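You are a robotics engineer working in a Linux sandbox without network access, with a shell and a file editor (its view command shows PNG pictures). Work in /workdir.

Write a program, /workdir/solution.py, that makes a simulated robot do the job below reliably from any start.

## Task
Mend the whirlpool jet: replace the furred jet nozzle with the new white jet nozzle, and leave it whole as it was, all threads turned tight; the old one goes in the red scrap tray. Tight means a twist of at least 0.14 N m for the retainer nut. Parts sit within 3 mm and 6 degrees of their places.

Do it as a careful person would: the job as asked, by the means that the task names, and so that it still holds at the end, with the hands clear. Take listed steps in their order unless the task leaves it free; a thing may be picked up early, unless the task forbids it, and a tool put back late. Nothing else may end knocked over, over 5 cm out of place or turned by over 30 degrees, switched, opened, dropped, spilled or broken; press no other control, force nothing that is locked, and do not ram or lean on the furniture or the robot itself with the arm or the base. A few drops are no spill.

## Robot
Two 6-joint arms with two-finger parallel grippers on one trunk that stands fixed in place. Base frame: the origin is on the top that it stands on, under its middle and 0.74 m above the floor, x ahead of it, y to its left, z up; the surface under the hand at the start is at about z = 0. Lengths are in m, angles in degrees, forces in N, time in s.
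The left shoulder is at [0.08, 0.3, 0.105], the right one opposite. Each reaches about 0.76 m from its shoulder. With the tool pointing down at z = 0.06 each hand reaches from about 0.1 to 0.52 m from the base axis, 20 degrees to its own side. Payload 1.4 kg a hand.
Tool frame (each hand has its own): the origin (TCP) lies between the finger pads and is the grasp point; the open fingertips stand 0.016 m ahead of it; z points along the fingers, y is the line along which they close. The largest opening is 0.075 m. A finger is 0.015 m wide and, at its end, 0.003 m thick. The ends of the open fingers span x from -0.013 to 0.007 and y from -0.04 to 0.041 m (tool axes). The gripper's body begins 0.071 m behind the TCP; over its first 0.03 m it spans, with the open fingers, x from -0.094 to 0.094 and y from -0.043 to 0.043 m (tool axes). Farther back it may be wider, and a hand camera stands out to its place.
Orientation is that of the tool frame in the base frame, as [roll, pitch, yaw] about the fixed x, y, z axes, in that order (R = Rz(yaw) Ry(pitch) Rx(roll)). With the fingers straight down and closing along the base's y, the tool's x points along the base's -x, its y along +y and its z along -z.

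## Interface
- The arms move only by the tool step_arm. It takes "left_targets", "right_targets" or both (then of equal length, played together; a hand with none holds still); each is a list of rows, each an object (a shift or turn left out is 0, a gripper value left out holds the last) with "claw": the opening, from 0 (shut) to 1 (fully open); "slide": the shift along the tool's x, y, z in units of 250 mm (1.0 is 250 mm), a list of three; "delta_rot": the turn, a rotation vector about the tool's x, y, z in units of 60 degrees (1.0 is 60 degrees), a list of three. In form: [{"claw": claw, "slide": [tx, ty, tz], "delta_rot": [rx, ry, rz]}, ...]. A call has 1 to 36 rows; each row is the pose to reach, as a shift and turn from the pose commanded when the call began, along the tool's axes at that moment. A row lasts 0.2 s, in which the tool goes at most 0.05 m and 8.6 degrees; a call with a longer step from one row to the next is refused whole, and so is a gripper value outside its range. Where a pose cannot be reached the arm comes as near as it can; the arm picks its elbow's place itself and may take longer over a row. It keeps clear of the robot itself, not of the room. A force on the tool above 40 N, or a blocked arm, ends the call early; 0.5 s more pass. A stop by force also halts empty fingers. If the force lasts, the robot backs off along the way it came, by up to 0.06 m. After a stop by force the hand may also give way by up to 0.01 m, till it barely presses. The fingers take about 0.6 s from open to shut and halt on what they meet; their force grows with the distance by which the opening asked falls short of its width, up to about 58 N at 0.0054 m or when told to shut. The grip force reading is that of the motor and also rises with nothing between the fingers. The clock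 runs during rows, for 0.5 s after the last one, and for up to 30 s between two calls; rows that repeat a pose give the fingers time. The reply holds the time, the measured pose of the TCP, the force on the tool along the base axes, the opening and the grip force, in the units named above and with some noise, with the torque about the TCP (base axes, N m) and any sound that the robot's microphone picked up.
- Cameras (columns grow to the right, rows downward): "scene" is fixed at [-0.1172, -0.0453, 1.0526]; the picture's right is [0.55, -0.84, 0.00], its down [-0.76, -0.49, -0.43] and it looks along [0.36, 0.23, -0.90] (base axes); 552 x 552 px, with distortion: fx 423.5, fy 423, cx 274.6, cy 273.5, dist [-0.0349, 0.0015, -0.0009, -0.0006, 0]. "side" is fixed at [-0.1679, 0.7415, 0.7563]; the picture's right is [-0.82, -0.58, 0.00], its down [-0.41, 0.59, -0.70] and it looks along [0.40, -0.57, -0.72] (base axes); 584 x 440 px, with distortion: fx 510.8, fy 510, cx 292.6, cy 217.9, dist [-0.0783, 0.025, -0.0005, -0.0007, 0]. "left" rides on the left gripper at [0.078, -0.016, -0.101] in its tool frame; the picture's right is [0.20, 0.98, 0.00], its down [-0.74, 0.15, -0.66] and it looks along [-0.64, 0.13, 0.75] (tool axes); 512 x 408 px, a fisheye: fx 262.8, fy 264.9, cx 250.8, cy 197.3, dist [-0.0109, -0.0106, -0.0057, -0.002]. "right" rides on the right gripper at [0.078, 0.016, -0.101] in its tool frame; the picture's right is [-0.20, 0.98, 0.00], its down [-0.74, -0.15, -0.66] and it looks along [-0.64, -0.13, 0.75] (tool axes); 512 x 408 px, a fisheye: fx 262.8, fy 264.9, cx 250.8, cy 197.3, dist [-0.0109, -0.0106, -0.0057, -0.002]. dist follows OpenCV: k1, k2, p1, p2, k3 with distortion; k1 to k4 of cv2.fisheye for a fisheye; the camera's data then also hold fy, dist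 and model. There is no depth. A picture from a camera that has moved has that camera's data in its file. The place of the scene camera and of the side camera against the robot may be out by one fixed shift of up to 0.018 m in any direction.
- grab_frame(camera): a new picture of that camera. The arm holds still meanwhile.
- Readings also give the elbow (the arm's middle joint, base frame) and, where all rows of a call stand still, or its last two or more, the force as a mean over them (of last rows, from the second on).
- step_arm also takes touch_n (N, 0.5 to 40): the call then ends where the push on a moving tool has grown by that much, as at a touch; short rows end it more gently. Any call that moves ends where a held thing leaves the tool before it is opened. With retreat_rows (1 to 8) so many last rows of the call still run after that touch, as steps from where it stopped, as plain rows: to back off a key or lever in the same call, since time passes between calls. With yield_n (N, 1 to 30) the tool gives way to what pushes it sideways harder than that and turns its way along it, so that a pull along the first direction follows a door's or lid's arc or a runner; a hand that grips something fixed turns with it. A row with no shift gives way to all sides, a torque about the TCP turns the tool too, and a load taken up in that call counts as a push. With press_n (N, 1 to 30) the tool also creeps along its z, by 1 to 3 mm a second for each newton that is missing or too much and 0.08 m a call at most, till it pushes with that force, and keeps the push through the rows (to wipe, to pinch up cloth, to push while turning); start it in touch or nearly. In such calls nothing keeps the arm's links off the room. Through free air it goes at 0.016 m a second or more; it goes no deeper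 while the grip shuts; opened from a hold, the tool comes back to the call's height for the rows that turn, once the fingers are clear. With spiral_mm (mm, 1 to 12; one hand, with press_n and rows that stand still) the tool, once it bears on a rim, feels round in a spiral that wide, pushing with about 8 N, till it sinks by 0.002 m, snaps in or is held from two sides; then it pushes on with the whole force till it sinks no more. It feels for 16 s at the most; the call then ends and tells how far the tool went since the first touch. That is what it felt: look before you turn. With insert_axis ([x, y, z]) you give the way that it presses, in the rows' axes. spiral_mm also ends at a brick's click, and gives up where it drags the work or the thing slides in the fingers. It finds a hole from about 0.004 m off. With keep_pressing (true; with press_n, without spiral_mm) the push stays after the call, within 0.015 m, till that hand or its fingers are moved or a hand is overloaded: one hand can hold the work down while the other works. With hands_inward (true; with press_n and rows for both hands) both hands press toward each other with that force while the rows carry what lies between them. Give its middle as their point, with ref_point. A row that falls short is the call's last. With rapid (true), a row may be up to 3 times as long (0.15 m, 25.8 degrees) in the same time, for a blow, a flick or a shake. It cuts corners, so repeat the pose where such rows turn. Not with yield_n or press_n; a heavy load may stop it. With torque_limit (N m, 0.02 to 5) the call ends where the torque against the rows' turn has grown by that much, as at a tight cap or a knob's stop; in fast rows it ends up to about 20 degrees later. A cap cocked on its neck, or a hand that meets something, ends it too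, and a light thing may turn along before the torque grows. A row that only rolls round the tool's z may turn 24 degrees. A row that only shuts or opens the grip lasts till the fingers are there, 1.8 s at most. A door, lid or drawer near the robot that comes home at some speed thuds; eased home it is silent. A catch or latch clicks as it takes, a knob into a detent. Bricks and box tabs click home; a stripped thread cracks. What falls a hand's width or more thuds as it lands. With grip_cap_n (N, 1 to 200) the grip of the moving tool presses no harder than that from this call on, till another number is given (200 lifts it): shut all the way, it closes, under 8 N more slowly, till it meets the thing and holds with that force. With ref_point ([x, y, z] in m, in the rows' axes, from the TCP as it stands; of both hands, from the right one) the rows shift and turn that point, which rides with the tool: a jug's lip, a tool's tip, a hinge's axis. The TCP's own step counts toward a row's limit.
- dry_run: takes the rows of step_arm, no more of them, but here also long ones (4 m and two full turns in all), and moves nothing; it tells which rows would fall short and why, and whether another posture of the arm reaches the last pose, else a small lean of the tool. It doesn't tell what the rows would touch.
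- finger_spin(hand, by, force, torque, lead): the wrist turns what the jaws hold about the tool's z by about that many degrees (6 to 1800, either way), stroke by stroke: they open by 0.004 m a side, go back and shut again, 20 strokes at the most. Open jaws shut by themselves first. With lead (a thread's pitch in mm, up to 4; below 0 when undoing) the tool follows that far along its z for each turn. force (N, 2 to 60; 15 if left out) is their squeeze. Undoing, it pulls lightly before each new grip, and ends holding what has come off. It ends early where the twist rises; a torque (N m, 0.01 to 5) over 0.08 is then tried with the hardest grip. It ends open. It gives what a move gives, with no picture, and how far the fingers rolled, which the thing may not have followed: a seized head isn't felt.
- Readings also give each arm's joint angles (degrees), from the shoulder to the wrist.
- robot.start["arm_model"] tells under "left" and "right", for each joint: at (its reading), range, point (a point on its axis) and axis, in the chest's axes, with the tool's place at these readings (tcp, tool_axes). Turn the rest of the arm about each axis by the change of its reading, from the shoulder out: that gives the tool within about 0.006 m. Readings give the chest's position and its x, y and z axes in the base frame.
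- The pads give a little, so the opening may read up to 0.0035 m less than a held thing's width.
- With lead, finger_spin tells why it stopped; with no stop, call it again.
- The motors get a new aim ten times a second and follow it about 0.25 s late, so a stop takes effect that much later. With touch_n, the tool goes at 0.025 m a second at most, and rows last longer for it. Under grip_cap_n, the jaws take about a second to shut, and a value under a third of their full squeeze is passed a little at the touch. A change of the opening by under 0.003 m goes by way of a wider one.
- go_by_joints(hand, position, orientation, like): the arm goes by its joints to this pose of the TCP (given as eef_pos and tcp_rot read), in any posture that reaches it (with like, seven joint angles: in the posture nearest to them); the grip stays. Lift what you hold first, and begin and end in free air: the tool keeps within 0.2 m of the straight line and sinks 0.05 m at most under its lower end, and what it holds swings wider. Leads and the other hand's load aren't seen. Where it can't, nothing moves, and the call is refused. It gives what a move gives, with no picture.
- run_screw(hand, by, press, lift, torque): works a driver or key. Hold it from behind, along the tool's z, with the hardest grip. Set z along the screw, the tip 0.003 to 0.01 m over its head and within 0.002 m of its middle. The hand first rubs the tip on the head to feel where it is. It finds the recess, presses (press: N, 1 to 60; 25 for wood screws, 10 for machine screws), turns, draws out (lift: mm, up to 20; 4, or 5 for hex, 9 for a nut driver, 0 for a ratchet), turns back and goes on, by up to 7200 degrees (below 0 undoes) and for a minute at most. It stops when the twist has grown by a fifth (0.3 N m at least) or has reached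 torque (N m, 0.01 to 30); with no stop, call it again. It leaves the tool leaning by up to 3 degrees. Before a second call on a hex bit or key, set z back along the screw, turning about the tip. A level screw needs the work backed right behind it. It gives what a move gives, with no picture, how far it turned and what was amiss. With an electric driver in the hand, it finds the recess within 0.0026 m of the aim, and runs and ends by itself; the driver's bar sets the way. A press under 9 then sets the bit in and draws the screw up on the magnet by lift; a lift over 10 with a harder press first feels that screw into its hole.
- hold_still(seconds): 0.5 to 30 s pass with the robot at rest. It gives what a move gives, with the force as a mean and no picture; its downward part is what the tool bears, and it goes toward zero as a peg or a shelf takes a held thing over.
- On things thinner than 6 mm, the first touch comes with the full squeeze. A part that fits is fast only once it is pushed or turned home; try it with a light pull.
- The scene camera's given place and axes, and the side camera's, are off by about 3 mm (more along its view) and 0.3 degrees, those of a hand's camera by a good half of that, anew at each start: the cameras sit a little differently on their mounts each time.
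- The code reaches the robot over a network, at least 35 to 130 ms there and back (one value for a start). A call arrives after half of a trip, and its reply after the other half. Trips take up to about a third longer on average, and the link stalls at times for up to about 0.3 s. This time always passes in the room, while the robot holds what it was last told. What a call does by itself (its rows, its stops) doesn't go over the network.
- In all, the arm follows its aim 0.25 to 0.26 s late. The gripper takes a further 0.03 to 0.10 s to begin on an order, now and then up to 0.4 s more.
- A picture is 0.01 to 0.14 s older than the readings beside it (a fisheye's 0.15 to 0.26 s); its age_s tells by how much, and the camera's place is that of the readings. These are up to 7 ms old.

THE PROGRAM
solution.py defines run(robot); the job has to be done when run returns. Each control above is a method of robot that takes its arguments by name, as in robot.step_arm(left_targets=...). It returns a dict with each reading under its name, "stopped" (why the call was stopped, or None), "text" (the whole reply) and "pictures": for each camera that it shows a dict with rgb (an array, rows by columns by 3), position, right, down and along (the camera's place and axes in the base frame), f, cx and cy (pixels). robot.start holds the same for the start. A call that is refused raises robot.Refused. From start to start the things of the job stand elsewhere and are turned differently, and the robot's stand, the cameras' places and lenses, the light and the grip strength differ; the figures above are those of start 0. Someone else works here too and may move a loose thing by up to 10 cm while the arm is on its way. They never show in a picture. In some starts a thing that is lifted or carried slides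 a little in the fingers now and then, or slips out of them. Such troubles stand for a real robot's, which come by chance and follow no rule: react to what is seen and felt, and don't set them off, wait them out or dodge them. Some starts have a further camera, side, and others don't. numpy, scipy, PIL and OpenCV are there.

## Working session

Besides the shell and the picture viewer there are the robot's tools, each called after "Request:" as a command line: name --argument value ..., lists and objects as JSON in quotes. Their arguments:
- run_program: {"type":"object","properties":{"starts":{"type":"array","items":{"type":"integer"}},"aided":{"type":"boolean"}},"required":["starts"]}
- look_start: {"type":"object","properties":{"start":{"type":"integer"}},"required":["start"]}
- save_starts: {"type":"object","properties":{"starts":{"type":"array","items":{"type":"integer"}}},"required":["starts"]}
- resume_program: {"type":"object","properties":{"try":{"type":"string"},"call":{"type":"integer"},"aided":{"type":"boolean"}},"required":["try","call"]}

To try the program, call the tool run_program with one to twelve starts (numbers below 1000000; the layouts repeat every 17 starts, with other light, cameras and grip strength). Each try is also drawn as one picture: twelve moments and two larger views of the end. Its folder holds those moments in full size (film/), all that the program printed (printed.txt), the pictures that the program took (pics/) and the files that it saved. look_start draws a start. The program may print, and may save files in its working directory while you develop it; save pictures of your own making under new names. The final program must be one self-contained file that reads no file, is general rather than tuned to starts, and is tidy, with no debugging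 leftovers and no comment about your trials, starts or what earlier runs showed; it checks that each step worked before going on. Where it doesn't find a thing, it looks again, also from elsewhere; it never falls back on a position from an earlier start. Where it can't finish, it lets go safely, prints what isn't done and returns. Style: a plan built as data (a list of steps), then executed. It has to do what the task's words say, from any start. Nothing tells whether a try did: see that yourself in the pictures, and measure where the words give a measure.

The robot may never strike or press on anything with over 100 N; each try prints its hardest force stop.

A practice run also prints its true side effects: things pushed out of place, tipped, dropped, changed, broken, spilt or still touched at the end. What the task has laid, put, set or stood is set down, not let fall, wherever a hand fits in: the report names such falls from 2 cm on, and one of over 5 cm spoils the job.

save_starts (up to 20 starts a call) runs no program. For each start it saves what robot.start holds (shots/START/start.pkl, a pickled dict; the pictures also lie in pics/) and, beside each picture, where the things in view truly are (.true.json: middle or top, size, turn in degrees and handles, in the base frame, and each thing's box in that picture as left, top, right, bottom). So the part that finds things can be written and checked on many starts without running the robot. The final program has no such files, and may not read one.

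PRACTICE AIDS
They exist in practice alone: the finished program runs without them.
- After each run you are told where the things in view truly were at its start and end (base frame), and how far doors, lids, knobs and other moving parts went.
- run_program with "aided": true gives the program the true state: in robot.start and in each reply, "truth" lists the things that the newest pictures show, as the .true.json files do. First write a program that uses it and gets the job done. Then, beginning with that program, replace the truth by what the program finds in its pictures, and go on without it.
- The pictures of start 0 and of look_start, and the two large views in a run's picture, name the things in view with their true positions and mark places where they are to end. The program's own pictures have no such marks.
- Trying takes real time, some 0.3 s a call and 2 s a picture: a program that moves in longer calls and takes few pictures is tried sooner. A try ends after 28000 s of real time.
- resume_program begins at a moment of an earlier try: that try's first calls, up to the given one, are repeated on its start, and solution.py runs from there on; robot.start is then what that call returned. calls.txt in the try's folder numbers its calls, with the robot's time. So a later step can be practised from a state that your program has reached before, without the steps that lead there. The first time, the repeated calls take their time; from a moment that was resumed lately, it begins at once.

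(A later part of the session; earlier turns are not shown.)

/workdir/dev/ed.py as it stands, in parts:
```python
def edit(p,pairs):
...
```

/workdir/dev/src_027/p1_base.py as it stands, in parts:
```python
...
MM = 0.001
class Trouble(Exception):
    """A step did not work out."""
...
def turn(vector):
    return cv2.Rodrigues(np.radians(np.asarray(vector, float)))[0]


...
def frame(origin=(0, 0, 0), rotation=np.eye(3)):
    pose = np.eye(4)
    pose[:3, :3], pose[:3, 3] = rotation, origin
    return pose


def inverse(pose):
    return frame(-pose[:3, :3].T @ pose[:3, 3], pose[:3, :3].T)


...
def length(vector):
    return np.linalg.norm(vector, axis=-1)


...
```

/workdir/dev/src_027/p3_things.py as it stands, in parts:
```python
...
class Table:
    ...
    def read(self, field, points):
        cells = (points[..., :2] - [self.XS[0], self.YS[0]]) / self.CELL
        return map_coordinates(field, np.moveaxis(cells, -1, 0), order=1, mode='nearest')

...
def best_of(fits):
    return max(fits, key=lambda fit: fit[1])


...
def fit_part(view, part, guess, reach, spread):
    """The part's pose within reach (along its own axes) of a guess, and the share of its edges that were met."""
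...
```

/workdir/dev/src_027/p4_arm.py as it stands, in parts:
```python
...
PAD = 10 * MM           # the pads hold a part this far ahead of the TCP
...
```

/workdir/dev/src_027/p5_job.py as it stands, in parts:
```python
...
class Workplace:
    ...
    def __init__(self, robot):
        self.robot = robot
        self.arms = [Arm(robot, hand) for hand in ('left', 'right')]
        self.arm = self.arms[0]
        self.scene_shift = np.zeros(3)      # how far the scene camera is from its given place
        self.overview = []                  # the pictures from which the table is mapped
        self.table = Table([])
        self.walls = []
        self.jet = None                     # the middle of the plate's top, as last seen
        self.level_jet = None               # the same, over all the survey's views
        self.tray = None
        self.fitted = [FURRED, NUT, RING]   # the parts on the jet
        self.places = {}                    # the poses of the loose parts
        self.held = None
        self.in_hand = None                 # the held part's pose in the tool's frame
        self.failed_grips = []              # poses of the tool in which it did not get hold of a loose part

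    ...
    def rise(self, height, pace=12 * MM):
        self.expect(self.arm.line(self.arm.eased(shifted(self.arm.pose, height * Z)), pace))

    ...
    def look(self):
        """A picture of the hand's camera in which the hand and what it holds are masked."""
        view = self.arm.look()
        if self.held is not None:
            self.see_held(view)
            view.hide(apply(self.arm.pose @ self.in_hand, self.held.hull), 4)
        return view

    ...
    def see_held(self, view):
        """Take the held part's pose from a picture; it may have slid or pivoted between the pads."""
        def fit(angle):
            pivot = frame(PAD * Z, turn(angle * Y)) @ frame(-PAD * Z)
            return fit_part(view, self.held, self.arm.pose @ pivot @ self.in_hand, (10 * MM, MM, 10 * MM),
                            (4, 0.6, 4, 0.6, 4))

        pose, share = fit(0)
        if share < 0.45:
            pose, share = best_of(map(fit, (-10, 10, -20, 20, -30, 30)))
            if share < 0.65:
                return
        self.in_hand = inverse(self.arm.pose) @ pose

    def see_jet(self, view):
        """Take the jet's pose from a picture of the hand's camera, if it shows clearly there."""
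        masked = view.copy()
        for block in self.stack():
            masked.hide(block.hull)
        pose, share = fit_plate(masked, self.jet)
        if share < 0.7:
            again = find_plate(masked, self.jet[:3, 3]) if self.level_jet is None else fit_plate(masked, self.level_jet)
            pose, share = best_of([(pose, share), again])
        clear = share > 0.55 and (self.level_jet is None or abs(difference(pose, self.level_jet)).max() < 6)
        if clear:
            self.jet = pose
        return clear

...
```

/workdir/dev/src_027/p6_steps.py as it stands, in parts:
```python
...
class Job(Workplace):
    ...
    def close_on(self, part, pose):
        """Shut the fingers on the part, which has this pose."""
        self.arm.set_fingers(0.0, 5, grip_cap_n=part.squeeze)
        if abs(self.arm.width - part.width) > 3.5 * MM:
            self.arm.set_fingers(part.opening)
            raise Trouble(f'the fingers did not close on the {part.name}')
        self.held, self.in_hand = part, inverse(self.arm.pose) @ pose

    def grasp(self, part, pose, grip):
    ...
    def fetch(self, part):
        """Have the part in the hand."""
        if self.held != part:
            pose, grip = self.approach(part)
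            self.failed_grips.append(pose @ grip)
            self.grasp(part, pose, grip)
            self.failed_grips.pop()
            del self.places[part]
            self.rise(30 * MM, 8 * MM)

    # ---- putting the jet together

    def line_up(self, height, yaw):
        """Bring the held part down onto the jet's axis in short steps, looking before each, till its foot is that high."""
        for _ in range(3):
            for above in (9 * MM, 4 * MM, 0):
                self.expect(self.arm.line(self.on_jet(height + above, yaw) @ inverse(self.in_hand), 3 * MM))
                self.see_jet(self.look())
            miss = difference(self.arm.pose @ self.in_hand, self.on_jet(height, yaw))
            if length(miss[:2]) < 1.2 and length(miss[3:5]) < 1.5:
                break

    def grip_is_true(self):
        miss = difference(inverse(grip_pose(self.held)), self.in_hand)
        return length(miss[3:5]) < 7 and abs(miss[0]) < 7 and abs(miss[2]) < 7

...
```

```bash
cd /workdir && cat > /tmp/e.py <<'E'
exec(open('/workdir/dev/ed.py').read())
edit('src/p5_job.py',[
(('        """Take the held part\'s pose from a picture','    def see_jet'),
'''        """The held part may have slid or pivoted between the pads: take a new pose where that fits clearly better."""
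        def fit(angle):
            pivot = frame(PAD * Z, turn(angle * Y)) @ frame(-PAD * Z)
            guess = self.arm.pose @ pivot @ self.as_gripped @ frame(-6 * MM * Z)
            return fit_part(view, self.held, guess, (5 * MM, MM, 12 * MM), (3, 0.6, 4, 0.6, 1.5))

        _, unchanged = view.fit(self.held.outline, self.arm.pose @ self.in_hand, np.full(6, 0.01), reaches=[1.5])
        (pose, share), least = fit(0), max(0.45, unchanged + 0.1)
        if max(share, unchanged) < 0.45:
            (pose, share), least = best_of(map(fit, (-10, 10, -20, 20, -30, 30))), 0.65
        if share > least:
            self.in_hand = inverse(self.arm.pose) @ pose

'''),
("        self.failed_grips = [] ","        self.as_gripped = None              # the same when the fingers shut\n        self.failed_grips = [] "),
])
edit('src/p6_steps.py',[
("        self.held, self.in_hand = part, inverse(self.arm.pose) @ pose\n","        self.held = part\n        self.in_hand = self.as_gripped = inverse(self.arm.pose) @ pose\n"),
("            self.rise(30 * MM, 8 * MM)\n","            self.rise(30 * MM, 8 * MM)\n            self.look()\n"),
("""            if length(miss[:2]) < 1.2 and length(miss[3:5]) < 1.5:
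                break
""","""            if not self.grip_is_true():
                raise Trouble(f'the {self.held.name} has shifted in the fingers')
            if length(miss[:2]) < 1.2 and length(miss[3:5]) < 1.5:
                break
"""),
])
E
python3 /tmp/e.py; dev/lg.sh 027_start46 380 400 | grep -E "held|mv|rub|lower" | cut -c1-140; python3 dev/tru.py 027_46 retainer 380 430
```

```text
[381] mv t416 n6 <[232.1 187.7 112] z[0 -1.3] y-124> lag [-0.1 0.5 0.9 -0.3 0.8 -0.1] F [-0.5 -0.2 2.5] Tz 0.02 w 48.2 
[382] jet <[229.7 187.2 55.8] z[-0 -0] y-1> held <[1.8 -0.6 36.3] z[-0.3 0.5] y57>
[384] mv t419 n7 <[230 188.5 105.7] z[-0.3 -1.2] y-124> lag [0 0.6 0.6 -0.3 0.7 -0.2] F [1.1 -1.3 3] Tz 0.08 w 48.2 
[385] jet <[229.9 187.3 56.2] z[-0.2 0.1] y-1> held <[0 0.3 29.2] z[0.2 0.1] y57>
[387] mv t421 n7 <[230.7 187.7 100.4] z[0 -1.3] y-124> lag [0.1 0.4 0.6 -0.2 0.7 -0.1] F [1.6 -0.8 2.8] Tz 0.01 w 48.2 
[389] mv t423 n6 <[230.8 188 96.9] z[0.1 -1.4] y-124> lag [-0.3 1.2 0.9 -0.5 0.7 -0.1] F [-0.2 -0.2 5.1] Tz -0.06 w 48.2 
[391] mv t425 n7 <[230.4 187.7 96.5] z[0.1 -1.5] y-124> lag [-0.1 1.3 1.9 -1.6 0.8 -0] F [0.3 0.1 9.7] Tz -0.03 w 48.2 
[391] lower () -> 0.00636
[393] mv t429 n16 <[231 186.8 97] z[-0 -1.5] y-124> lag [-0.5 0.7 0.5 -0.7 0.8 -0.1] F [-0.8 0.6 3.1] Tz -0.04 w 48.2 
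[395] mv t432 n16 <[231.4 186.3 96.7] z[-0.4 -1.5] y-124> lag [-0.2 1.1 -0.3 -1.2 1.2 -0.7] F [-4.8 1.9 -0.2] Tz 0.10 w 48.2 
[397] mv t436 n16 <[231.1 186.4 96.5] z[-0.5 -1.2] y-125> lag [-0.4 1.2 -0.4 -1.5 0.9 -0.7] F [-5.5 0.7 0.3] Tz 0.05 w 48.2 
[399] mv t440 n16 <[230.9 185 96.4] z[-1 -1.6] y-125> lag [-0.5 1 -0.4 -1.6 1.3 -0.6] F [-6.1 0.3 0] Tz 0.07 w 48.2 
[399] rub () -> False
[400] mv t441 n2 <[230.4 184.1 97.1] z[-1.1 -1.6] y-125> lag [-0.3 0.2 0 -0 0.8 -0.2] F [-2.5 1.1 -1.5] Tz 0.01 w 48.2 
[380]230,186,104/-129/1 [381]232,186,102/-129/1 [384]230,186,95/-129/1 [387]231,186,90/-129/1 [389]231,186,87/-129/1 [393]231,185,87/-129/1 [395]231,184,87/-129/1 [397]230,184,87/-129/1 [399]230,182,87/-130/1 [402]229,183,124/-129/1 [405]230,185,125/-129/1 [408]231,185,106/-129/1 [411]230,185,100/-129/1 [414]231,185,96/-129/1 [417]230,186,104/-129/1 [420]230,186,101/-129/1 [422]230,186,100/-129/1 [423]231,186,97/-129/1 [426]230,186,104/-129/1 [429]232,185,101/-130/1
```

```bash
cd /workdir && dev/mk.sh None && wc -l solution.py src/*.py && cat dev/mk.sh
```

```text
  1789 solution.py
   135 src/p1_base.py
   209 src/p2_view.py
   244 src/p3_things.py
   301 src/p4_arm.py
   285 src/p5_job.py
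   532 src/p6_steps.py
  3495 total
#!/bin/bash
# usage: [SRC=dir] mk.sh "[('019_start29',339),...]"|None [extra files]
r=${1:-None}; shift; cd /workdir/dev; { cat ${SRC:-../src}/p*.py "$@"; cat trace.py; echo "RESUME=$r"; cat harness.py; } > ../solution.py; python3 -m py_compile ../solution.py
```

```bash
cd /workdir && cat src/p5_job.py
```

```text
# ---------------------------------------------------------------- knowing where things are

ROOMY = 18 * MM             # more clearance than this is no better
CRAMPED = -5 * MM           # the hand's shape is taken generously, but less clearance than this will not do
SURVEY_HEIGHT = 0.16
ELBOW_ROOM = 0.19           # this far from its base the arm can turn its hand any way
REACH = 0.52
YAWS = np.arange(-120, 121, 10)
FOOT_HALF, FOOT_TOP = np.array([36, 100]) * MM, 8 * MM      # the plate on which an arm stands
BENCH = grid(np.arange(0.0, 0.52, 4 * MM), np.arange(-0.6, 0.6, 4 * MM), [0.0])


class Workplace:
    """The robot at the bench: what it knows of the things there, and how it looks and moves among them."""

    def __init__(self, robot):
        self.robot = robot
        self.arms = [Arm(robot, hand) for hand in ('left', 'right')]
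        self.scene_shift = np.zeros(3)      # how far the scene camera is from its given place
        self.overview = []                  # the pictures from which the table is mapped
        self.table = Table([])
        self.walls = []
        self.jet = None                     # the middle of the plate's top, as last seen
        self.level_jet = None               # the same, over all the survey's views
        self.tray = None
        self.fitted = [FURRED, NUT, RING]   # the parts on the jet
        self.places = {}                    # the poses of the loose parts
        self.held = None
        self.in_hand = None                 # the held part's pose in the tool's frame
        self.as_gripped = None              # the same when the fingers shut
        self.failed_grips = []              # poses of the tool in which it did not get hold of a loose part

    # ---- obstacles

    def stack(self):
        middle = self.jet[:3, 3]
        return [Block.round(middle, BOSS_RADIUS, PLATE_TOP + BOSS_HEIGHT)] + [
            Block.round(middle, part.radius, PLATE_TOP + part.seat + part.height) for part in self.fitted]

    def things(self, without=()):
        """What is known to stand on the table."""
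        blocks = [Block(frame(arm.base), FOOT_HALF, FOOT_TOP) for arm in self.arms]
        if self.jet is not None:
            blocks += [Block(self.jet, PLATE_HALF, PLATE_TOP), Block(self.jet, BOARD_HALF, BOARD_TOP), *self.stack()]
        if self.tray is not None and 'tray' not in without:
            blocks.append(Block(self.tray, TRAY_HALF, TRAY_RIM))
        for part, pose in self.places.items():
            if part not in without:
                hull = apply(pose, part.hull)
                blocks.append(Block.round(hull.mean(0), length((hull - hull.mean(0))[:, :2]).max(), hull[:, 2].max()))
        return blocks

    def blocks(self, without=()):
        mast = [Block.round(np.zeros(3), 30 * MM, 1.0), Block.round(np.zeros(3), 52 * MM, 50 * MM)]
        shoulders = [Block.round(arm.base, 45 * MM, 0.05 if 'shoulders' in without else 0.2) for arm in self.arms]
        return self.things(without) + mast + shoulders + self.walls

    def map_table(self):
        self.table = Table([self.without_things(view) for view in self.overview])

    def map_wall(self):
        """Beyond the table's side there may be a wall."""
        side = self.table.side(self.arm.base[1])
        self.walls = [Block(frame((side + np.sign(side)) * Y), np.ones(2), 1.0)]

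    def body(self, opening=None):
        """Points on the hand and on what it holds, in the tool's frame."""
        points = self.arm.surface(self.arm.width if opening is None else opening)
        return points if self.held is None else np.vstack([points, apply(self.in_hand, self.held.hull[::3])])

    def room(self, tools, body, without=()):
        """For each pose of the tool, the least distance from the hand to an obstacle; what is unknown counts less."""
        points = np.array([np.vstack([apply(tool, body), self.arm.motor(tool)]) for tool in tools])
        known = np.min([block.distance(points).min(-1) for block in self.blocks(without)], axis=0)
        unknown = self.table.distance(points).min(-1)
        return np.minimum(known, np.where(unknown < 0, 0.3 * unknown, unknown) + 3 * MM)

    def in_sight(self, eye, part, pose):
        """The share of the part that no other thing hides from the eye."""
        marks = apply(pose, part.hull[::5]) + 2 * MM * Z
        rays = marks[:, None] + np.linspace(0.04, 0.7, 24)[:, None] * (eye - marks)[:, None]
        return np.mean(np.min([block.distance(rays).min(-1) for block in self.things([part, 'tray'])], axis=0) > 0)

    # ---- moving

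    def choose(self, tools, merits, body, without=(), rise=0.0):
        """Which of these poses of the tool is best, counting the room round the hand there and on its way up?"""
        room = np.min([self.room([shifted(tool, lift * Z) for tool in tools], body, without)
                       for lift in np.linspace(0, rise, 1 + int(rise / (25 * MM)))], axis=0)
        merits = merits + np.minimum(room, ROOMY) + 2 * np.minimum(room - 4 * MM, 0)
        options = [(index, margin) for index in np.flatnonzero(room > CRAMPED) for margin in (12 * MM, 6 * MM, 0)]
        for index, margin in sorted(options, key=lambda option: -merits[option[0]] - option[1]):
            if self.arm.can_take(tools[index], rise, margin):
                return index
        raise Trouble('the hand has no room there')

    def travel(self, goal, pace=25 * MM):
        """Up as far as needed, across, and down to a pose."""
        arm = self.arm
        goal = arm.eased(goal)
        stations = self.route([arm.pose, goal])
        if not arm.keeps_off_itself(*stations):
            stations = self.route([arm.pose, self.outward(arm.pose), self.outward(goal), goal])
        if stations[0][2, 3] - arm.pose[2, 3] > 3 * MM:
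            self.expect(arm.line(stations[0], pace))
        for station in stations[1:]:
            self.expect(arm.swing(station, pace))
        if stations[-1][2, 3] - goal[2, 3] > 3 * MM:
            self.expect(arm.line(goal, pace))

    def outward(self, pose):
        """The pose moved away from the arm's base and the mast to where the hand can turn freely."""
        for middle in (np.zeros(3), self.arm.base):
            away = (pose[:3, 3] - middle) * [1, 1, 0]
            pose = shifted(pose, max(0, ELBOW_ROOM - length(away)) * unit(away))
        return pose

    def route(self, poses):
        """The poses raised to the least common height at which the way between them is clear."""
        arm, body, routes = self.arm, self.body(), []
        lowest = max(pose[2, 3] for pose in poses)
        for height in np.arange(lowest, max(lowest + MM, 0.25), 8 * MM):
            stations = [arm.eased(shifted(pose, (height - pose[2, 3]) * Z)) for pose in poses]
            joints = [arm.actual.solve(pose) for pose in stations]
            tools = [arm.actual.pose(step) for a, b in zip(joints[:-1], joints[1:]) for step in np.linspace(a, b, 16)]
            over_table = min(apply(tool, body)[:, 2].min() for tool in tools)
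            room = min(self.room(tools, body, ['shoulders']).min(), over_table - 32 * MM, 10 * MM)
            routes.append((room - 0.02 * height, stations))
            if room >= 10 * MM:
                break
        return max(routes, key=lambda route: route[0])[1]

    def expect(self, stopped):
        """Check that a move ran to its end and that nothing was lost on the way."""
        if self.held is not None and self.arm.width < self.held.width - 6 * MM:
            part, self.held = self.held, None
            if part not in self.fitted:
                self.places[part] = frame((self.arm.pose @ self.in_hand)[:3, 3] * [1, 1, 0])
            raise Trouble(f'the {part.name} slipped out of the fingers')
        if stopped:
            raise Trouble(stopped)

    def rise(self, height, pace=12 * MM):
        self.expect(self.arm.line(self.arm.eased(shifted(self.arm.pose, height * Z)), pace))

    # ---- looking

    def look(self):
        """A picture of the hand's camera in which the hand and what it holds are masked."""
        view = self.arm.look()
        if self.held is not None:
            self.see_held(view)
            view.hide(apply(self.arm.pose @ self.in_hand, self.held.hull), 4)
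        return view

    def look_at(self, place, heights, part=WHITE, near=None):
        """Take the hand's camera to where it would show a part at this place, if it can with the tool turned as in near."""
        arm = self.arm
        near = arm.pose if near is None else near
        tools = [frame(place * [1, 1, 0] + height * Z, downward(arm.bearing(place) + yaw)) @ frame(back * X)
                 for yaw in YAWS[::2] for back in (0, -30 * MM, 35 * MM) for height in heights]
        merits = np.array([0.03 * self.in_sight(apply(tool, arm.mount[:3, 3]), part, frame(place)) - 0.05 * tool[2, 3]
                           - 5e-5 * length(difference(tool, near)[3:]) - 0.05 * length(tool[:2, 3] - place[:2])
                           for tool in tools])
        if self.held is None:
            arm.opening = FULL_OPENING
        tools = [arm.eased(tool) for tool in tools]
        self.travel(tools[self.choose(tools, merits, self.body(arm.opening or None))])
        return self.look()

    def look_about(self, start):
        """Pairs of pictures, the hand's and the scene camera's, that cover the table outward from a place."""
        places = patch(start * [1, 1, 0], 2 * REACH, 0.14)
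        reach = length(places - self.arm.base)
        places = places[(reach > 0.1) & (reach < REACH - 0.05) & (places[:, 0] > 0.03)
                        & (self.table.read(self.table.to_beyond, places) > 0)]
        for place in sorted(places, key=lambda place: length(place - start))[:12]:
            with suppress(Trouble):
                yield [self.look_at(place, (0.13, 0.16)), self.look_from_above()]

    def look_from_above(self, pictures=None):
        picture = (pictures or self.robot.grab_frame(camera='scene')['pictures'])['scene']
        view = View(picture, shifted(View.given_pose(picture), self.scene_shift))
        for arm in self.arms:
            arm.hide_in(view)
        return view

    def without_things(self, view, without=()):
        masked = view.copy()
        for block in self.things(without):
            masked.hide(block.hull, 2)
        return masked

    def see_held(self, view):
        """The held part may have slid or pivoted between the pads: take a new pose where that fits clearly better."""
        def fit(angle):
            pivot = frame(PAD * Z, turn(angle * Y)) @ frame(-PAD * Z)
            guess = self.arm.pose @ pivot @ self.as_gripped @ frame(-6 * MM * Z)
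            return fit_part(view, self.held, guess, (5 * MM, MM, 12 * MM), (3, 0.6, 4, 0.6, 1.5))

        _, unchanged = view.fit(self.held.outline, self.arm.pose @ self.in_hand, np.full(6, 0.01), reaches=[1.5])
        (pose, share), least = fit(0), max(0.45, unchanged + 0.1)
        if max(share, unchanged) < 0.45:
            (pose, share), least = best_of(map(fit, (-10, 10, -20, 20, -30, 30))), 0.65
        if share > least:
            self.in_hand = inverse(self.arm.pose) @ pose

    def see_jet(self, view):
        """Take the jet's pose from a picture of the hand's camera, if it shows clearly there."""
        masked = view.copy()
        for block in self.stack():
            masked.hide(block.hull)
        pose, share = fit_plate(masked, self.jet)
        if share < 0.7:
            again = find_plate(masked, self.jet[:3, 3]) if self.level_jet is None else fit_plate(masked, self.level_jet)
            pose, share = best_of([(pose, share), again])
        clear = share > 0.55 and (self.level_jet is None or abs(difference(pose, self.level_jet)).max() < 6)
        if clear:
            self.jet = pose
        return clear

    def on_jet(self, height, yaw=0.0, jet=None):
        """A frame on the jet's axis, at this height over the plate and turned by yaw from the arm's bearing."""
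        jet = self.jet if jet is None else jet
        return frame(apply(jet, height * Z), aligning(Z, jet[:3, 2]) @ turn((self.arm.bearing(jet[:3, 3]) + yaw) * Z))

    def see_fitted(self, view, part):
        """How far (mm) the part stands above its seat, how far off the axis (mm) and how tilted; None if not there."""
        seat = self.on_jet(part.seat)
        pose, share = fit_part(view, part, shifted(seat, 3 * MM * Z), (3 * MM, 3 * MM, 6 * MM), (1, 1, 4, 1.5, 1.5))
        miss = inverse(seat) @ pose
        sight = apply(inverse(seat), view.eye) - miss[:3, 3]
        foot = miss[:3, 3] - sight * (miss[:2, 3] @ sight[:2]) / (sight[:2] @ sight[:2])
        return (foot[2] / MM, length(foot[:2]) / MM, angle_between(miss[:3, 2], Z)) if share > 0.4 else None

    def see_tray(self, views):
        pose, score = best_of(find_rectangle(view, view.red, TRAY_HALF, 0.7 * TRAY_RIM, BENCH) for view in views)
        if score > 0.6:
            self.tray = pose
        return score > 0.6

    def possible(self, part, places):
        """Those of the places at which the part can stand: on the table and not inside another thing."""
        aside = np.min([block.distance(places + 10 * MM * Z) for block in self.blocks([part, 'tray'])], axis=0)
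        return places[np.minimum(aside, self.table.read(self.table.to_beyond, places)) > 0.2 * part.radius]

    def likely_places(self, part, views):
        """Places where the part may stand, the likeliest first."""
        places = self.possible(part, patch(self.arm.base, REACH, 2.5 * MM))
        sightings, maps = [], []
        for view in views:
            view = self.without_things(view, [part, 'tray'])
            near = view.overlooks(places)
            scores = np.zeros(len(places))
            scores[near] = part_scores(view.copy(), part, np.eye(3), places[near])
            maps.append((view, scores))
            sightings += peaks(places, scores, 0.3)
        merits = []
        for place in sightings:
            close = length(places - place) < 12 * MM
            votes = [scores[close].max() for view, scores in maps
                     if view.sees(place + part.hull).mean() > 0.8 and view.overlooks(place)]
            merits.append((sum(votes) + 0.35) / (len(votes) + 1))
        ranked = []
        for index in np.argsort(-np.array(merits)):
            if merits[index] > 0.35 and all(length(sightings[index] - place) > 25 * MM for place in ranked):
                ranked.append(sightings[index])
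        return ranked

    def see_loose(self, view, part, reach):
        """Find the part within reach of its last known place."""
        guess = self.places[part]
        if self.in_sight(view.eye, part, guess) < 1:
            view = view.copy()
            view.hide(Block(self.jet, PLATE_HALF, PLATE_TOP).hull, 2)
        places = self.possible(part, patch(guess[:3, 3], reach, 1.5 * MM))
        for place in peaks(places, part_scores(view, part, guess[:3, :3], places, 2), 0.2):
            pose, share = fit_part(view, part, frame(place, guess[:3, :3]), (3 * MM,) * 3, (4, 4, 2.5, 1, 1))
            if share > 0.5:
                self.places[part] = frame(pose[:3, 3], guess[:3, :3])
                return True
        return False
```

```bash
cd /workdir && cat src/p6_steps.py
```

```text
# ---------------------------------------------------------------- the steps

ATTEMPTS = 4                # at each step
STROKE = 95                 # the hand turns the nut from so far on one side to so far on the other
PITCH = 2.1 * MM
SNUG, TIGHT = 0.13, 0.42    # N m; the second is a reading, which includes the wrist's friction


def grip_pose(part, lean=0.0):
    """The tool's pose in the frame of the part that it holds."""
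    return frame(part.grasp * Z, turn(lean * Y) @ downward(0)) @ frame(-PAD * Z)


class Job(Workplace):
    """The steps of the job. Each checks its own result and raises Trouble if it may have to be done again."""

    # ---- survey

    def take(self, arm):
        self.arm = arm
        self.map_table()

    def glimpse(self, arm, swing):
        """A picture of the scene camera, taken while this arm is swung toward the middle."""
        self.take(arm)
        bearing = -swing * np.sign(arm.base[1])
        self.travel(frame(arm.base + turn(bearing * Z) @ (ELBOW_ROOM * X) + SURVEY_HEIGHT * Z, downward(bearing)))
        view = self.look_from_above()
        self.travel(arm.chain.tool)
        return view

    def jet_is_at(self, guess):
        """Look closely with the nearer hand."""
        self.take(min(self.arms, key=lambda arm: length(arm.base - guess[:3, 3])))
        view = self.look_at(guess[:3, 3], [SURVEY_HEIGHT])
        masked = view.copy()
        masked.hide(apply(guess, RING.hull), 0)
        pose, share = find_plate(masked, guess[:3, 3])
        if share > 0.55 and fit_part(view, RING, pose, (3 * MM,) * 3, (2, 2, 2, 1, 1))[1] > 0.4:
            self.jet = pose
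            self.map_table()
        else:
            self.travel(self.arm.chain.tool)
        return self.jet is not None

    def find_jet(self):
        self.overview, doubtful = [self.look_from_above(self.robot.start['pictures'])], []
        for view in chain(self.overview[:], (self.glimpse(arm, swing) for swing in (40, 65) for arm in self.arms)):
            self.overview = [view]
            guess, score = find_rectangle(view, view.pale, PLATE_HALF, PLATE_TOP, BENCH)
            if score < 0.75:
                doubtful.append((score, guess))
            elif self.jet_is_at(guess):
                return
        if not any(self.jet_is_at(guess) for _, guess in sorted(doubtful, key=lambda fit: -fit[0])):
            raise Trouble('the jet was not found')

    def survey(self):
        """Look at the jet from several sides: that tells the arm's own errors and shows the table round about."""
        arm, shots, pictures = self.arm, [], self.overview[-1:]
        middle = self.jet[:3, 3] * [1, 1, 0]
        outward = unit(middle - arm.base)
        for yaw, shift, height in [(85, 0, 0.15), (0, 0.02, 0.16), (-85, 0, 0.15), (-40, 0, 0.13), (40, 0, 0.13)]:
            self.travel(frame(middle + shift * outward + height * Z, downward(arm.bearing(middle) + yaw)))
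            view = arm.look()
            if self.see_jet(view):
                shots.append((view, arm.joints, inverse(view.pose) @ self.jet))
            if abs(yaw) > 60:
                pictures.append(self.look_from_above())
        if len(shots) < 4:
            raise Trouble('the jet does not show clearly')
        self.calibrate(shots)
        for view, joints, _ in shots:
            view.pose = arm.actual.pose(joints) @ arm.mount
        places = patch(self.jet[:3, 3], 40 * MM, 2 * MM)
        pose, score = best_of(find_rectangle(view, view.pale, PLATE_HALF, PLATE_TOP, places) for view in pictures)
        if score > 0.5:
            self.scene_shift += self.jet[:3, 3] - pose[:3, 3]
            for view in pictures:
                view.pose = shifted(view.pose, self.jet[:3, 3] - pose[:3, 3])
        self.overview = [shot[0] for shot in shots] + pictures
        self.see_tray(self.overview)
        self.map_table()
        self.map_wall()

    def calibrate(self, shots):
        """Find the camera's mount and the joints' offsets with which all pictures show the jet level and at one place."""
        arm = self.arm
        shifts = [shift for shift in (arm.find_fingers(view) for view, *_ in shots) if shift is not None]
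        if shifts:
            arm.mount = shifted(arm.mount, -np.median(shifts, axis=0))

        def unpacked(guess):
            return arm.chain.corrected(guess[:6], guess[6] * MM), frame([*guess[7:9] * MM, PLATE_TOP], turn(guess[9] * Z))

        def misses(guess):
            actual, jet = unpacked(guess)
            off = np.array([difference(jet, actual.pose(joints) @ arm.mount @ seen) for _, joints, seen in shots])
            off[:, 5] = wrapped(off[:, 5], 180)
            return np.r_[(off / [1, 1, 0.6, 0.4, 0.4, 0.4]).ravel(), guess[:7] / [0.3, 0.7, 1.5, 3, 3, 3, 3]]

        start = np.r_[np.zeros(7), self.jet[:2, 3] / MM, heading(self.jet[:3, 0])]
        arm.actual, self.jet = unpacked(least_squares(misses, start, loss='soft_l1').x)
        self.level_jet = self.jet

    def find_tray(self):
        if self.tray is None and not any(self.see_tray(views) for views in self.look_about(self.jet[:3, 3])):
            raise Trouble('the tray was not found')

    def find_spare(self, part):
        self.locate(part, [self.overview])
        self.map_table()

    # ---- gripping and letting go

    def close_on(self, part, pose):
        """Shut the fingers on the part, which has this pose."""
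        self.arm.set_fingers(0.0, 5, grip_cap_n=part.squeeze)
        if abs(self.arm.width - part.width) > 3.5 * MM:
            self.arm.set_fingers(part.opening)
            raise Trouble(f'the fingers did not close on the {part.name}')
        self.held = part
        self.in_hand = self.as_gripped = inverse(self.arm.pose) @ pose

    def grasp(self, part, pose, grip):
        """Lower the open fingers round the part and shut them."""
        self.expect(self.arm.line(pose @ grip, 6 * MM))
        if difference(pose @ grip, self.arm.pose)[2] > 6:
            raise Trouble(f'the fingers do not get round the {part.name}')
        self.arm.settle(pose @ grip, MM)
        self.close_on(part, pose)

    def let_go(self):
        part, self.held = self.held, None
        self.arm.relax()
        self.arm.set_fingers(part.opening)

    def lower(self, goal, most=14 * MM):
        """Lower the held part toward where the tool has this pose, till it bears. Returns how far above it stops."""
        arm = self.arm
        aim = arm.pose[2, 3] - goal[2, 3]
        while True:
            aim = max(aim - 5 * MM, -most)
            self.expect(arm.line(shifted(goal, aim * Z), 2.5 * MM, free=False))
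            above = arm.pose[2, 3] - goal[2, 3]
            if above - aim > 2.8 * MM or aim <= -most:
                return above

    # ---- taking the jet apart

    def grip_fitted(self, part, yaw=0.0):
        arm = self.arm
        arm.opening = part.opening
        clear = part.seat + part.height - part.grasp + 14 * MM
        self.travel(self.on_jet(clear, yaw) @ grip_pose(part))
        view = self.look()
        self.see_jet(view)
        seen = self.see_fitted(view, part)
        rise = np.clip(seen[0] * MM, 0, 10 * MM) if seen and part == NUT else 0
        self.grasp(part, self.on_jet(part.seat + rise, yaw), grip_pose(part))

    def lift_off(self, part):
        """Draw the held part up off the jet."""
        below = [other for other in self.fitted if other != part]
        top = max([BOSS_HEIGHT] + [other.seat + other.height for other in below])
        goal = self.on_jet(top + 12 * MM, heading((self.arm.pose @ self.in_hand)[:3, 0]) - self.arm.bearing(self.jet[:3, 3]))
        self.expect(self.arm.line(goal @ inverse(self.in_hand), 4 * MM))
        self.fitted = below

    def pull_off(self, part):
        if part in self.fitted:
            self.grip_fitted(part)
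            self.lift_off(part)

    def stroke(self, start, end, foot, climb, step=6.5, **options):
        """Turn the tool about the jet's axis, from yaw to yaw, as if it held the nut with its foot that high."""
        shares = np.linspace(0, 1, 2 + int(abs(end - start) / step))[1:]
        return self.arm.through([self.on_jet(foot + share * climb, start + share * (end - start), self.level_jet)
                                 @ grip_pose(NUT) for share in shares], **options)

    def nut_pose(self):
        """Yaw and height over the plate of a nut in the hand's usual grip."""
        pose = self.arm.pose @ inverse(grip_pose(NUT))
        return wrapped(heading(pose[:3, 0]) - self.arm.bearing(self.level_jet[:3, 3])), pose[2, 3] - PLATE_TOP

    def regrip(self, yaw, foot):
        arm = self.arm
        self.let_go()
        self.expect(self.stroke(self.nut_pose()[0], yaw, foot, 0, 7.5))
        pose = self.on_jet(foot, yaw, self.level_jet)
        arm.settle(pose @ grip_pose(NUT), 1.5 * MM, 2)
        self.close_on(NUT, pose)

    def unscrew(self, part):
        if part not in self.fitted:
            return
        self.grip_fitted(part, -STROKE)
        foot, climb = self.nut_pose()[1], PITCH * 2 * STROKE / 360
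        for _ in range(14):
            self.expect(self.stroke(self.nut_pose()[0], STROKE, self.nut_pose()[1], climb, free=False))
            before = self.arm.pose
            self.expect(self.arm.line(shifted(before, 7 * MM * Z), 4 * MM, free=False))
            if self.arm.pose[2, 3] - before[2, 3] > 4.5 * MM:
                self.lift_off(part)
                return
            foot = min(foot + climb, part.seat + 8 * MM)
            self.regrip(-STROKE, foot)
        raise Trouble('the nut does not come off')

    # ---- loose parts

    def hover(self, part, options, merits, without=()):
        """Hold the part over the best of these poses. Returns that pose and a picture."""
        tools = [pose @ inverse(self.in_hand) for pose in options]
        pose = options[self.choose(tools, merits, self.arm.surface(part.opening), without, 0.08)]
        self.travel(shifted(pose, 32 * MM * Z) @ inverse(self.in_hand))
        return pose, self.look()

    def set_down(self, part, pose):
        """Stand the held part in the pose below it. Returns a picture of it there."""
        arm = self.arm
        self.expect(arm.line(shifted(pose, 6 * MM * Z) @ inverse(self.in_hand), 8 * MM))
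        if self.lower(pose @ inverse(self.in_hand)) > 6 * MM:
            raise Trouble(f'something is in the way of the {part.name}')
        self.places[part] = frame((arm.pose @ self.in_hand)[:3, 3] * [1, 1, 0] + pose[2, 3] * Z)
        self.let_go()
        self.rise(part.height + 15 * MM)
        view = self.look()
        if self.see_loose(view, part, 15 * MM):
            return view
        self.locate(part)
        return self.look()

    def spots(self):
        """Bare places on the table, and how good each is for parking a part."""
        spots = patch(self.jet[:3, 3] * [1, 1, 0], 0.28, 12 * MM)
        reach = length(spots - self.arm.base)
        room = np.minimum(self.table.read(self.table.to_doubtful, spots) + 15 * MM,
                          np.min([block.distance(spots) for block in self.blocks()], axis=0))
        merits = (np.minimum(room, 75 * MM) - 0.06 * length(spots - self.jet[:3, 3])
                  - np.maximum(0, 0.17 - reach) - 0.3 * np.maximum(0, reach - 0.32)
                  - 0.5 * np.maximum(0, 0.19 - length(spots))
                  - 0.4 * np.maximum(0, 0.1 - self.table.read(self.table.to_beyond, spots)))
        best = [index for index in np.argsort(-merits) if room[index] > 45 * MM][:40]
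        return spots[best], merits[best]

    def put_aside(self, part):
        self.fetch(part)
        spots, merits = self.spots()
        if not len(spots):
            raise Trouble('there is no room on the table')
        yaws = np.arange(-60, 61, 30)
        options = [frame(spot, turn((self.arm.bearing(spot) + yaw) * Z)) for spot in spots for yaw in yaws]
        self.set_down(part, self.hover(part, options, (merits[:, None] - 5e-5 * abs(yaws)).ravel())[0])

    def scrap(self, part):
        self.fetch(part)
        ways = grid(YAWS, [0, -20, 20])
        for _ in range(4):
            self.find_tray()
            if not self.see_tray([self.look_at(self.tray[:3, 3], (0.12, 0.15)), self.look_from_above()]):
                self.tray = None
                continue
            places = apply(self.tray, ways[:, 1:] * MM * Y) * [1, 1, 0] + TRAY_FLOOR * Z
            options = [frame(place, turn((self.arm.bearing(place) + yaw) * Z)) for place, yaw in zip(places, ways[:, 0])]
            pose, view = self.hover(part, options, -abs(ways) @ [5e-5, 1e-4], ['tray'])
            if in_tray(view, pose[:3, 3]):
                break
        else:
            raise Trouble('the tray does not show clearly')
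        if not in_tray(self.set_down(part, pose), self.places[part][:3, 3]):
            raise Trouble(f'the {part.name} is not in the tray')

    def plan_grip(self, part):
        """The part's pose, turned about its axis to suit the hand, and the tool's pose in its frame."""
        arm, place = self.arm, self.places[part][:3, 3]
        ways = grid(YAWS, [0, -12, 12, -24, 24])
        poses = [frame(place, turn((arm.bearing(place) + yaw) * Z)) for yaw, _ in ways]
        tools = [pose @ grip_pose(part, lean) for pose, (_, lean) in zip(poses, ways)]
        sight = [self.in_sight(apply(tool, arm.mount[:3, 3]) + 20 * MM * Z, part, poses[0]) for tool in tools]
        failures = [sum(abs(difference(tool, failed)).max() < 15 for failed in self.failed_grips) for tool in tools]
        merits = 0.006 * np.array(sight) - 0.015 * np.array(failures) - abs(ways) @ [3e-5, 2e-4]
        best = self.choose(tools, merits, arm.surface(part.opening), [part], 0.06)
        return poses[best], grip_pose(part, ways[best, 1])

    def confirm(self, part):
        """Look closely whether the part stands at or near its supposed place."""
        for _ in range(2):
            near = None
            with suppress(Trouble):
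                near = np.matmul(*self.plan_grip(part))
            view = self.look_at(self.places[part][:3, 3], (0.085, 0.11, 0.14), part, near)
            if self.see_loose(view, part, 20 * MM):
                return True
            if not self.see_loose(view, part, 0.13):
                break
        return False

    def locate(self, part, pictures=()):
        """Make sure of a loose part's place; if it is not where it was, look about for it."""
        with suppress(Trouble):
            if part in self.places and self.confirm(part):
                return
        refuted = []
        last = self.places.pop(part, self.jet)[:3, 3]
        for views in chain(pictures, self.look_about(last)):
            for place in self.likely_places(part, views)[:3]:
                if all(length(place - other) > 20 * MM for other in refuted):
                    self.places[part] = frame(place)
                    with suppress(Trouble):
                        if self.confirm(part):
                            return
                    refuted.append(place)
                    del self.places[part]
        raise Trouble(f'the {part.name} was not found')

    def approach(self, part):
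        """Take the open fingers to just over the part, after it if it is moved. Returns its pose and the grip."""
        arm = self.arm
        for _ in range(4):
            self.locate(part)
            pose, grip = self.plan_grip(part)
            over = (part.height - part.grasp + 16 * MM) * Z
            arm.opening = part.opening
            self.travel(shifted(pose @ grip, over), 15 * MM)
            view = self.look()
            if self.see_loose(view, part, 10 * MM) or self.in_sight(view.eye, part, pose) < 0.7:
                if length(self.places[part][:2, 3] - pose[:2, 3]) < 6 * MM:
                    pose = frame(self.places[part][:3, 3], pose[:3, :3])
                    arm.settle(shifted(pose @ grip, over), 2 * MM, 2)
                    return pose, grip
        raise Trouble(f'the {part.name} does not stay in its place')

    def fetch(self, part):
        """Have the part in the hand."""
        if self.held != part:
            pose, grip = self.approach(part)
            self.failed_grips.append(pose @ grip)
            self.grasp(part, pose, grip)
            self.failed_grips.pop()
            del self.places[part]
            self.rise(30 * MM, 8 * MM)
            self.look()

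    # ---- putting the jet together

    def line_up(self, height, yaw):
        """Bring the held part down onto the jet's axis in short steps, looking before each, till its foot is that high."""
        for _ in range(3):
            for above in (9 * MM, 4 * MM, 0):
                self.expect(self.arm.line(self.on_jet(height + above, yaw) @ inverse(self.in_hand), 3 * MM))
                self.see_jet(self.look())
            miss = difference(self.arm.pose @ self.in_hand, self.on_jet(height, yaw))
            if not self.grip_is_true():
                raise Trouble(f'the {self.held.name} has shifted in the fingers')
            if length(miss[:2]) < 1.2 and length(miss[3:5]) < 1.5:
                break

    def grip_is_true(self):
        miss = difference(inverse(grip_pose(self.held)), self.in_hand)
        return length(miss[3:5]) < 7 and abs(miss[0]) < 7 and abs(miss[2]) < 7

    def bring(self, part, yaw):
        """Hold the part over the jet. If it sits askew in the fingers, set it down and take it anew."""
        top = max([BOSS_HEIGHT] + [other.seat + other.height for other in self.fitted])
        for _ in range(ATTEMPTS):
            self.fetch(part)
            if self.grip_is_true():
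                self.travel(self.on_jet(top + 14 * MM, yaw) @ inverse(self.in_hand))
                self.see_jet(self.look())
                if self.grip_is_true():
                    return
            self.put_aside(part)
        raise Trouble(f'the {part.name} does not stay straight in the fingers')

    def rub(self, goal, above):
        """Move the held part in growing circles on the rim that stops it so far above its goal. True if it drops in."""
        for radius in np.arange(1.5, 5) * MM:
            path = [shifted(goal, point) for point in circle(radius, above - 3.5 * MM, 12)[0]]
            self.expect(self.arm.through(path, free=False))
            if self.arm.pose[2, 3] - goal[2, 3] < above - 2 * MM:
                return True
        return False

    def insert(self, part, yaw, entry, depth, slack):
        """Carry the part over the jet and lower it, from where it enters, till its foot is down to about this depth."""
        self.bring(part, yaw)
        self.line_up(entry + 3 * MM, yaw)
        self.arm.sounds.clear()
        goal = self.on_jet(depth, yaw) @ inverse(self.in_hand)
        for _ in range(ATTEMPTS):
            above = self.lower(goal, 5 * MM)
            if above < slack:
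                self.fitted.append(part)
                return
            if not self.rub(goal, above):
                break
        raise Trouble(f'the {part.name} does not go into its place')

    def sits(self, part):
        """Look, from several sides if need be, whether the part sits in its place."""
        self.rise(max(0.115 - self.arm.pose[2, 3], 20 * MM))
        for yaw in (None, -50, 50):
            if yaw:
                self.travel(frame(self.jet[:3, 3] * [1, 1, 0] + 0.12 * Z, downward(self.arm.bearing(self.jet[:3, 3]) + yaw)))
            view = self.look()
            self.see_jet(view)
            seen = self.see_fitted(view, part)
            if seen and np.all(np.array(seen) < [1.8, 2.5, 5]):
                return True
        return False

    def seat(self, part):
        self.pull_off(part)
        self.insert(part, 0, BOSS_HEIGHT, part.seat, 4 * MM)
        self.let_go()
        if not self.sits(part):
            raise Trouble(f'the {part.name} does not sit in its place')

    def tighten(self):
        """Turn the nut on slowly. True once it stands against the full twist."""
        yaw, height = self.nut_pose()
        if not self.stroke(yaw, yaw - 30, height, 0, 1.2, free=False, torque_limit=2 * SNUG):
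            return False
        yaw, height = self.nut_pose()
        for step in np.arange(1, 14) * 1.5:
            self.expect(self.stroke(yaw - step, yaw - step, height, 0, free=False))
            if self.arm.twist > TIGHT:
                return True
        return False

    def screw_on(self, part):
        self.unscrew(part)
        self.insert(part, STROKE, BOSS_HEIGHT + 8 * MM, part.seat + 6 * MM, 5 * MM)
        foot, sink = part.seat + 6.5 * MM, PITCH * 2 * STROKE / 360
        for _ in range(14):
            yaw, height = self.nut_pose()
            if self.stroke(yaw, -STROKE, height - 3 * MM, -sink, free=False, torque_limit=SNUG):
                if self.nut_pose()[0] < 45 - STROKE:
                    self.regrip(20, foot)
                if self.tighten():
                    break
            else:
                foot = max(foot - sink, part.seat)
            self.regrip(STROKE, foot)
        else:
            raise Trouble(f'the {part.name} does not get tight')
        self.let_go()
        if not self.sits(part):
            raise Trouble(f'the {part.name} is tight but not home')

    def snap_on(self, part):
        arm = self.arm
        self.pull_off(part)
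        self.insert(part, 0, NUT.seat + NUT.height, 3 * MM, 5 * MM)
        home = self.on_jet(part.seat) @ inverse(self.in_hand)
        for depth in np.arange(8, 29, 4) * MM:
            if not arm.sounds:
                self.expect(arm.through([shifted(home, -depth * Z)] * 2, free=False))
        snapped = bool(arm.sounds)
        self.let_go()
        if not (snapped and self.sits(part)):
            raise Trouble(f'the {part.name} has not snapped home')

    # ---- after trouble, and at the end

    def back_off(self):
        """Get the hand out of whatever it was doing."""
        if self.held in self.fitted:
            self.let_go()
        self.arm.relax()
        self.arm.line(self.arm.eased(shifted(self.arm.pose, max(0, 0.135 - self.arm.pose[2, 3]) * Z)), 12 * MM)

    def give_up(self):
        """Free the hand: set what it holds down on a bare spot, or else on whatever is below it."""
        for _ in range(ATTEMPTS):
            if self.held is not None:
                with suppress(Trouble, self.robot.Refused):
                    self.put_aside(self.held)
                self.back_off()
        if self.held is not None:
            with suppress(Trouble, self.robot.Refused):
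                self.lower(shifted(self.arm.pose, -(self.arm.pose @ self.in_hand)[2, 3] * Z))
            self.let_go()
        with suppress(Trouble, self.robot.Refused):
            self.stand_clear()

    def stand_clear(self):
        self.arm.opening = FULL_OPENING
        self.rise(max(0, SURVEY_HEIGHT - self.arm.pose[2, 3]))


# ---------------------------------------------------------------- the plan

PLAN = [
    ('find the jet', Job.find_jet),
    ('survey the bench', Job.survey),
    ('find the scrap tray', Job.find_tray),
    ('find the white nozzle', Job.find_spare, WHITE),
    ('pull the trim ring off', Job.pull_off, RING),
    ('put the trim ring aside', Job.put_aside, RING),
    ('unscrew the retainer nut', Job.unscrew, NUT),
    ('put the retainer nut aside', Job.put_aside, NUT),
    ('take the furred nozzle out', Job.pull_off, FURRED),
    ('put the furred nozzle in the scrap tray', Job.scrap, FURRED),
    ('seat the white nozzle', Job.seat, WHITE),
    ('screw the retainer nut on tight', Job.screw_on, NUT),
    ('snap the trim ring on', Job.snap_on, RING),
    ('stand clear', Job.stand_clear),
]


def attempt(job, title, step, *parts):
    for _ in range(ATTEMPTS):
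        try:
            step(job, *parts)
            return True
        except (Trouble, job.robot.Refused) as trouble:
            print(f'{title}: {trouble}')
            job.back_off()
    return False


def run(robot):
    job = Job(robot)
    for index, entry in enumerate(PLAN):
        if not attempt(job, *entry):
            job.give_up()
            print('not done: ' + '; '.join(title for title, *_ in PLAN[index:]))
            return
```

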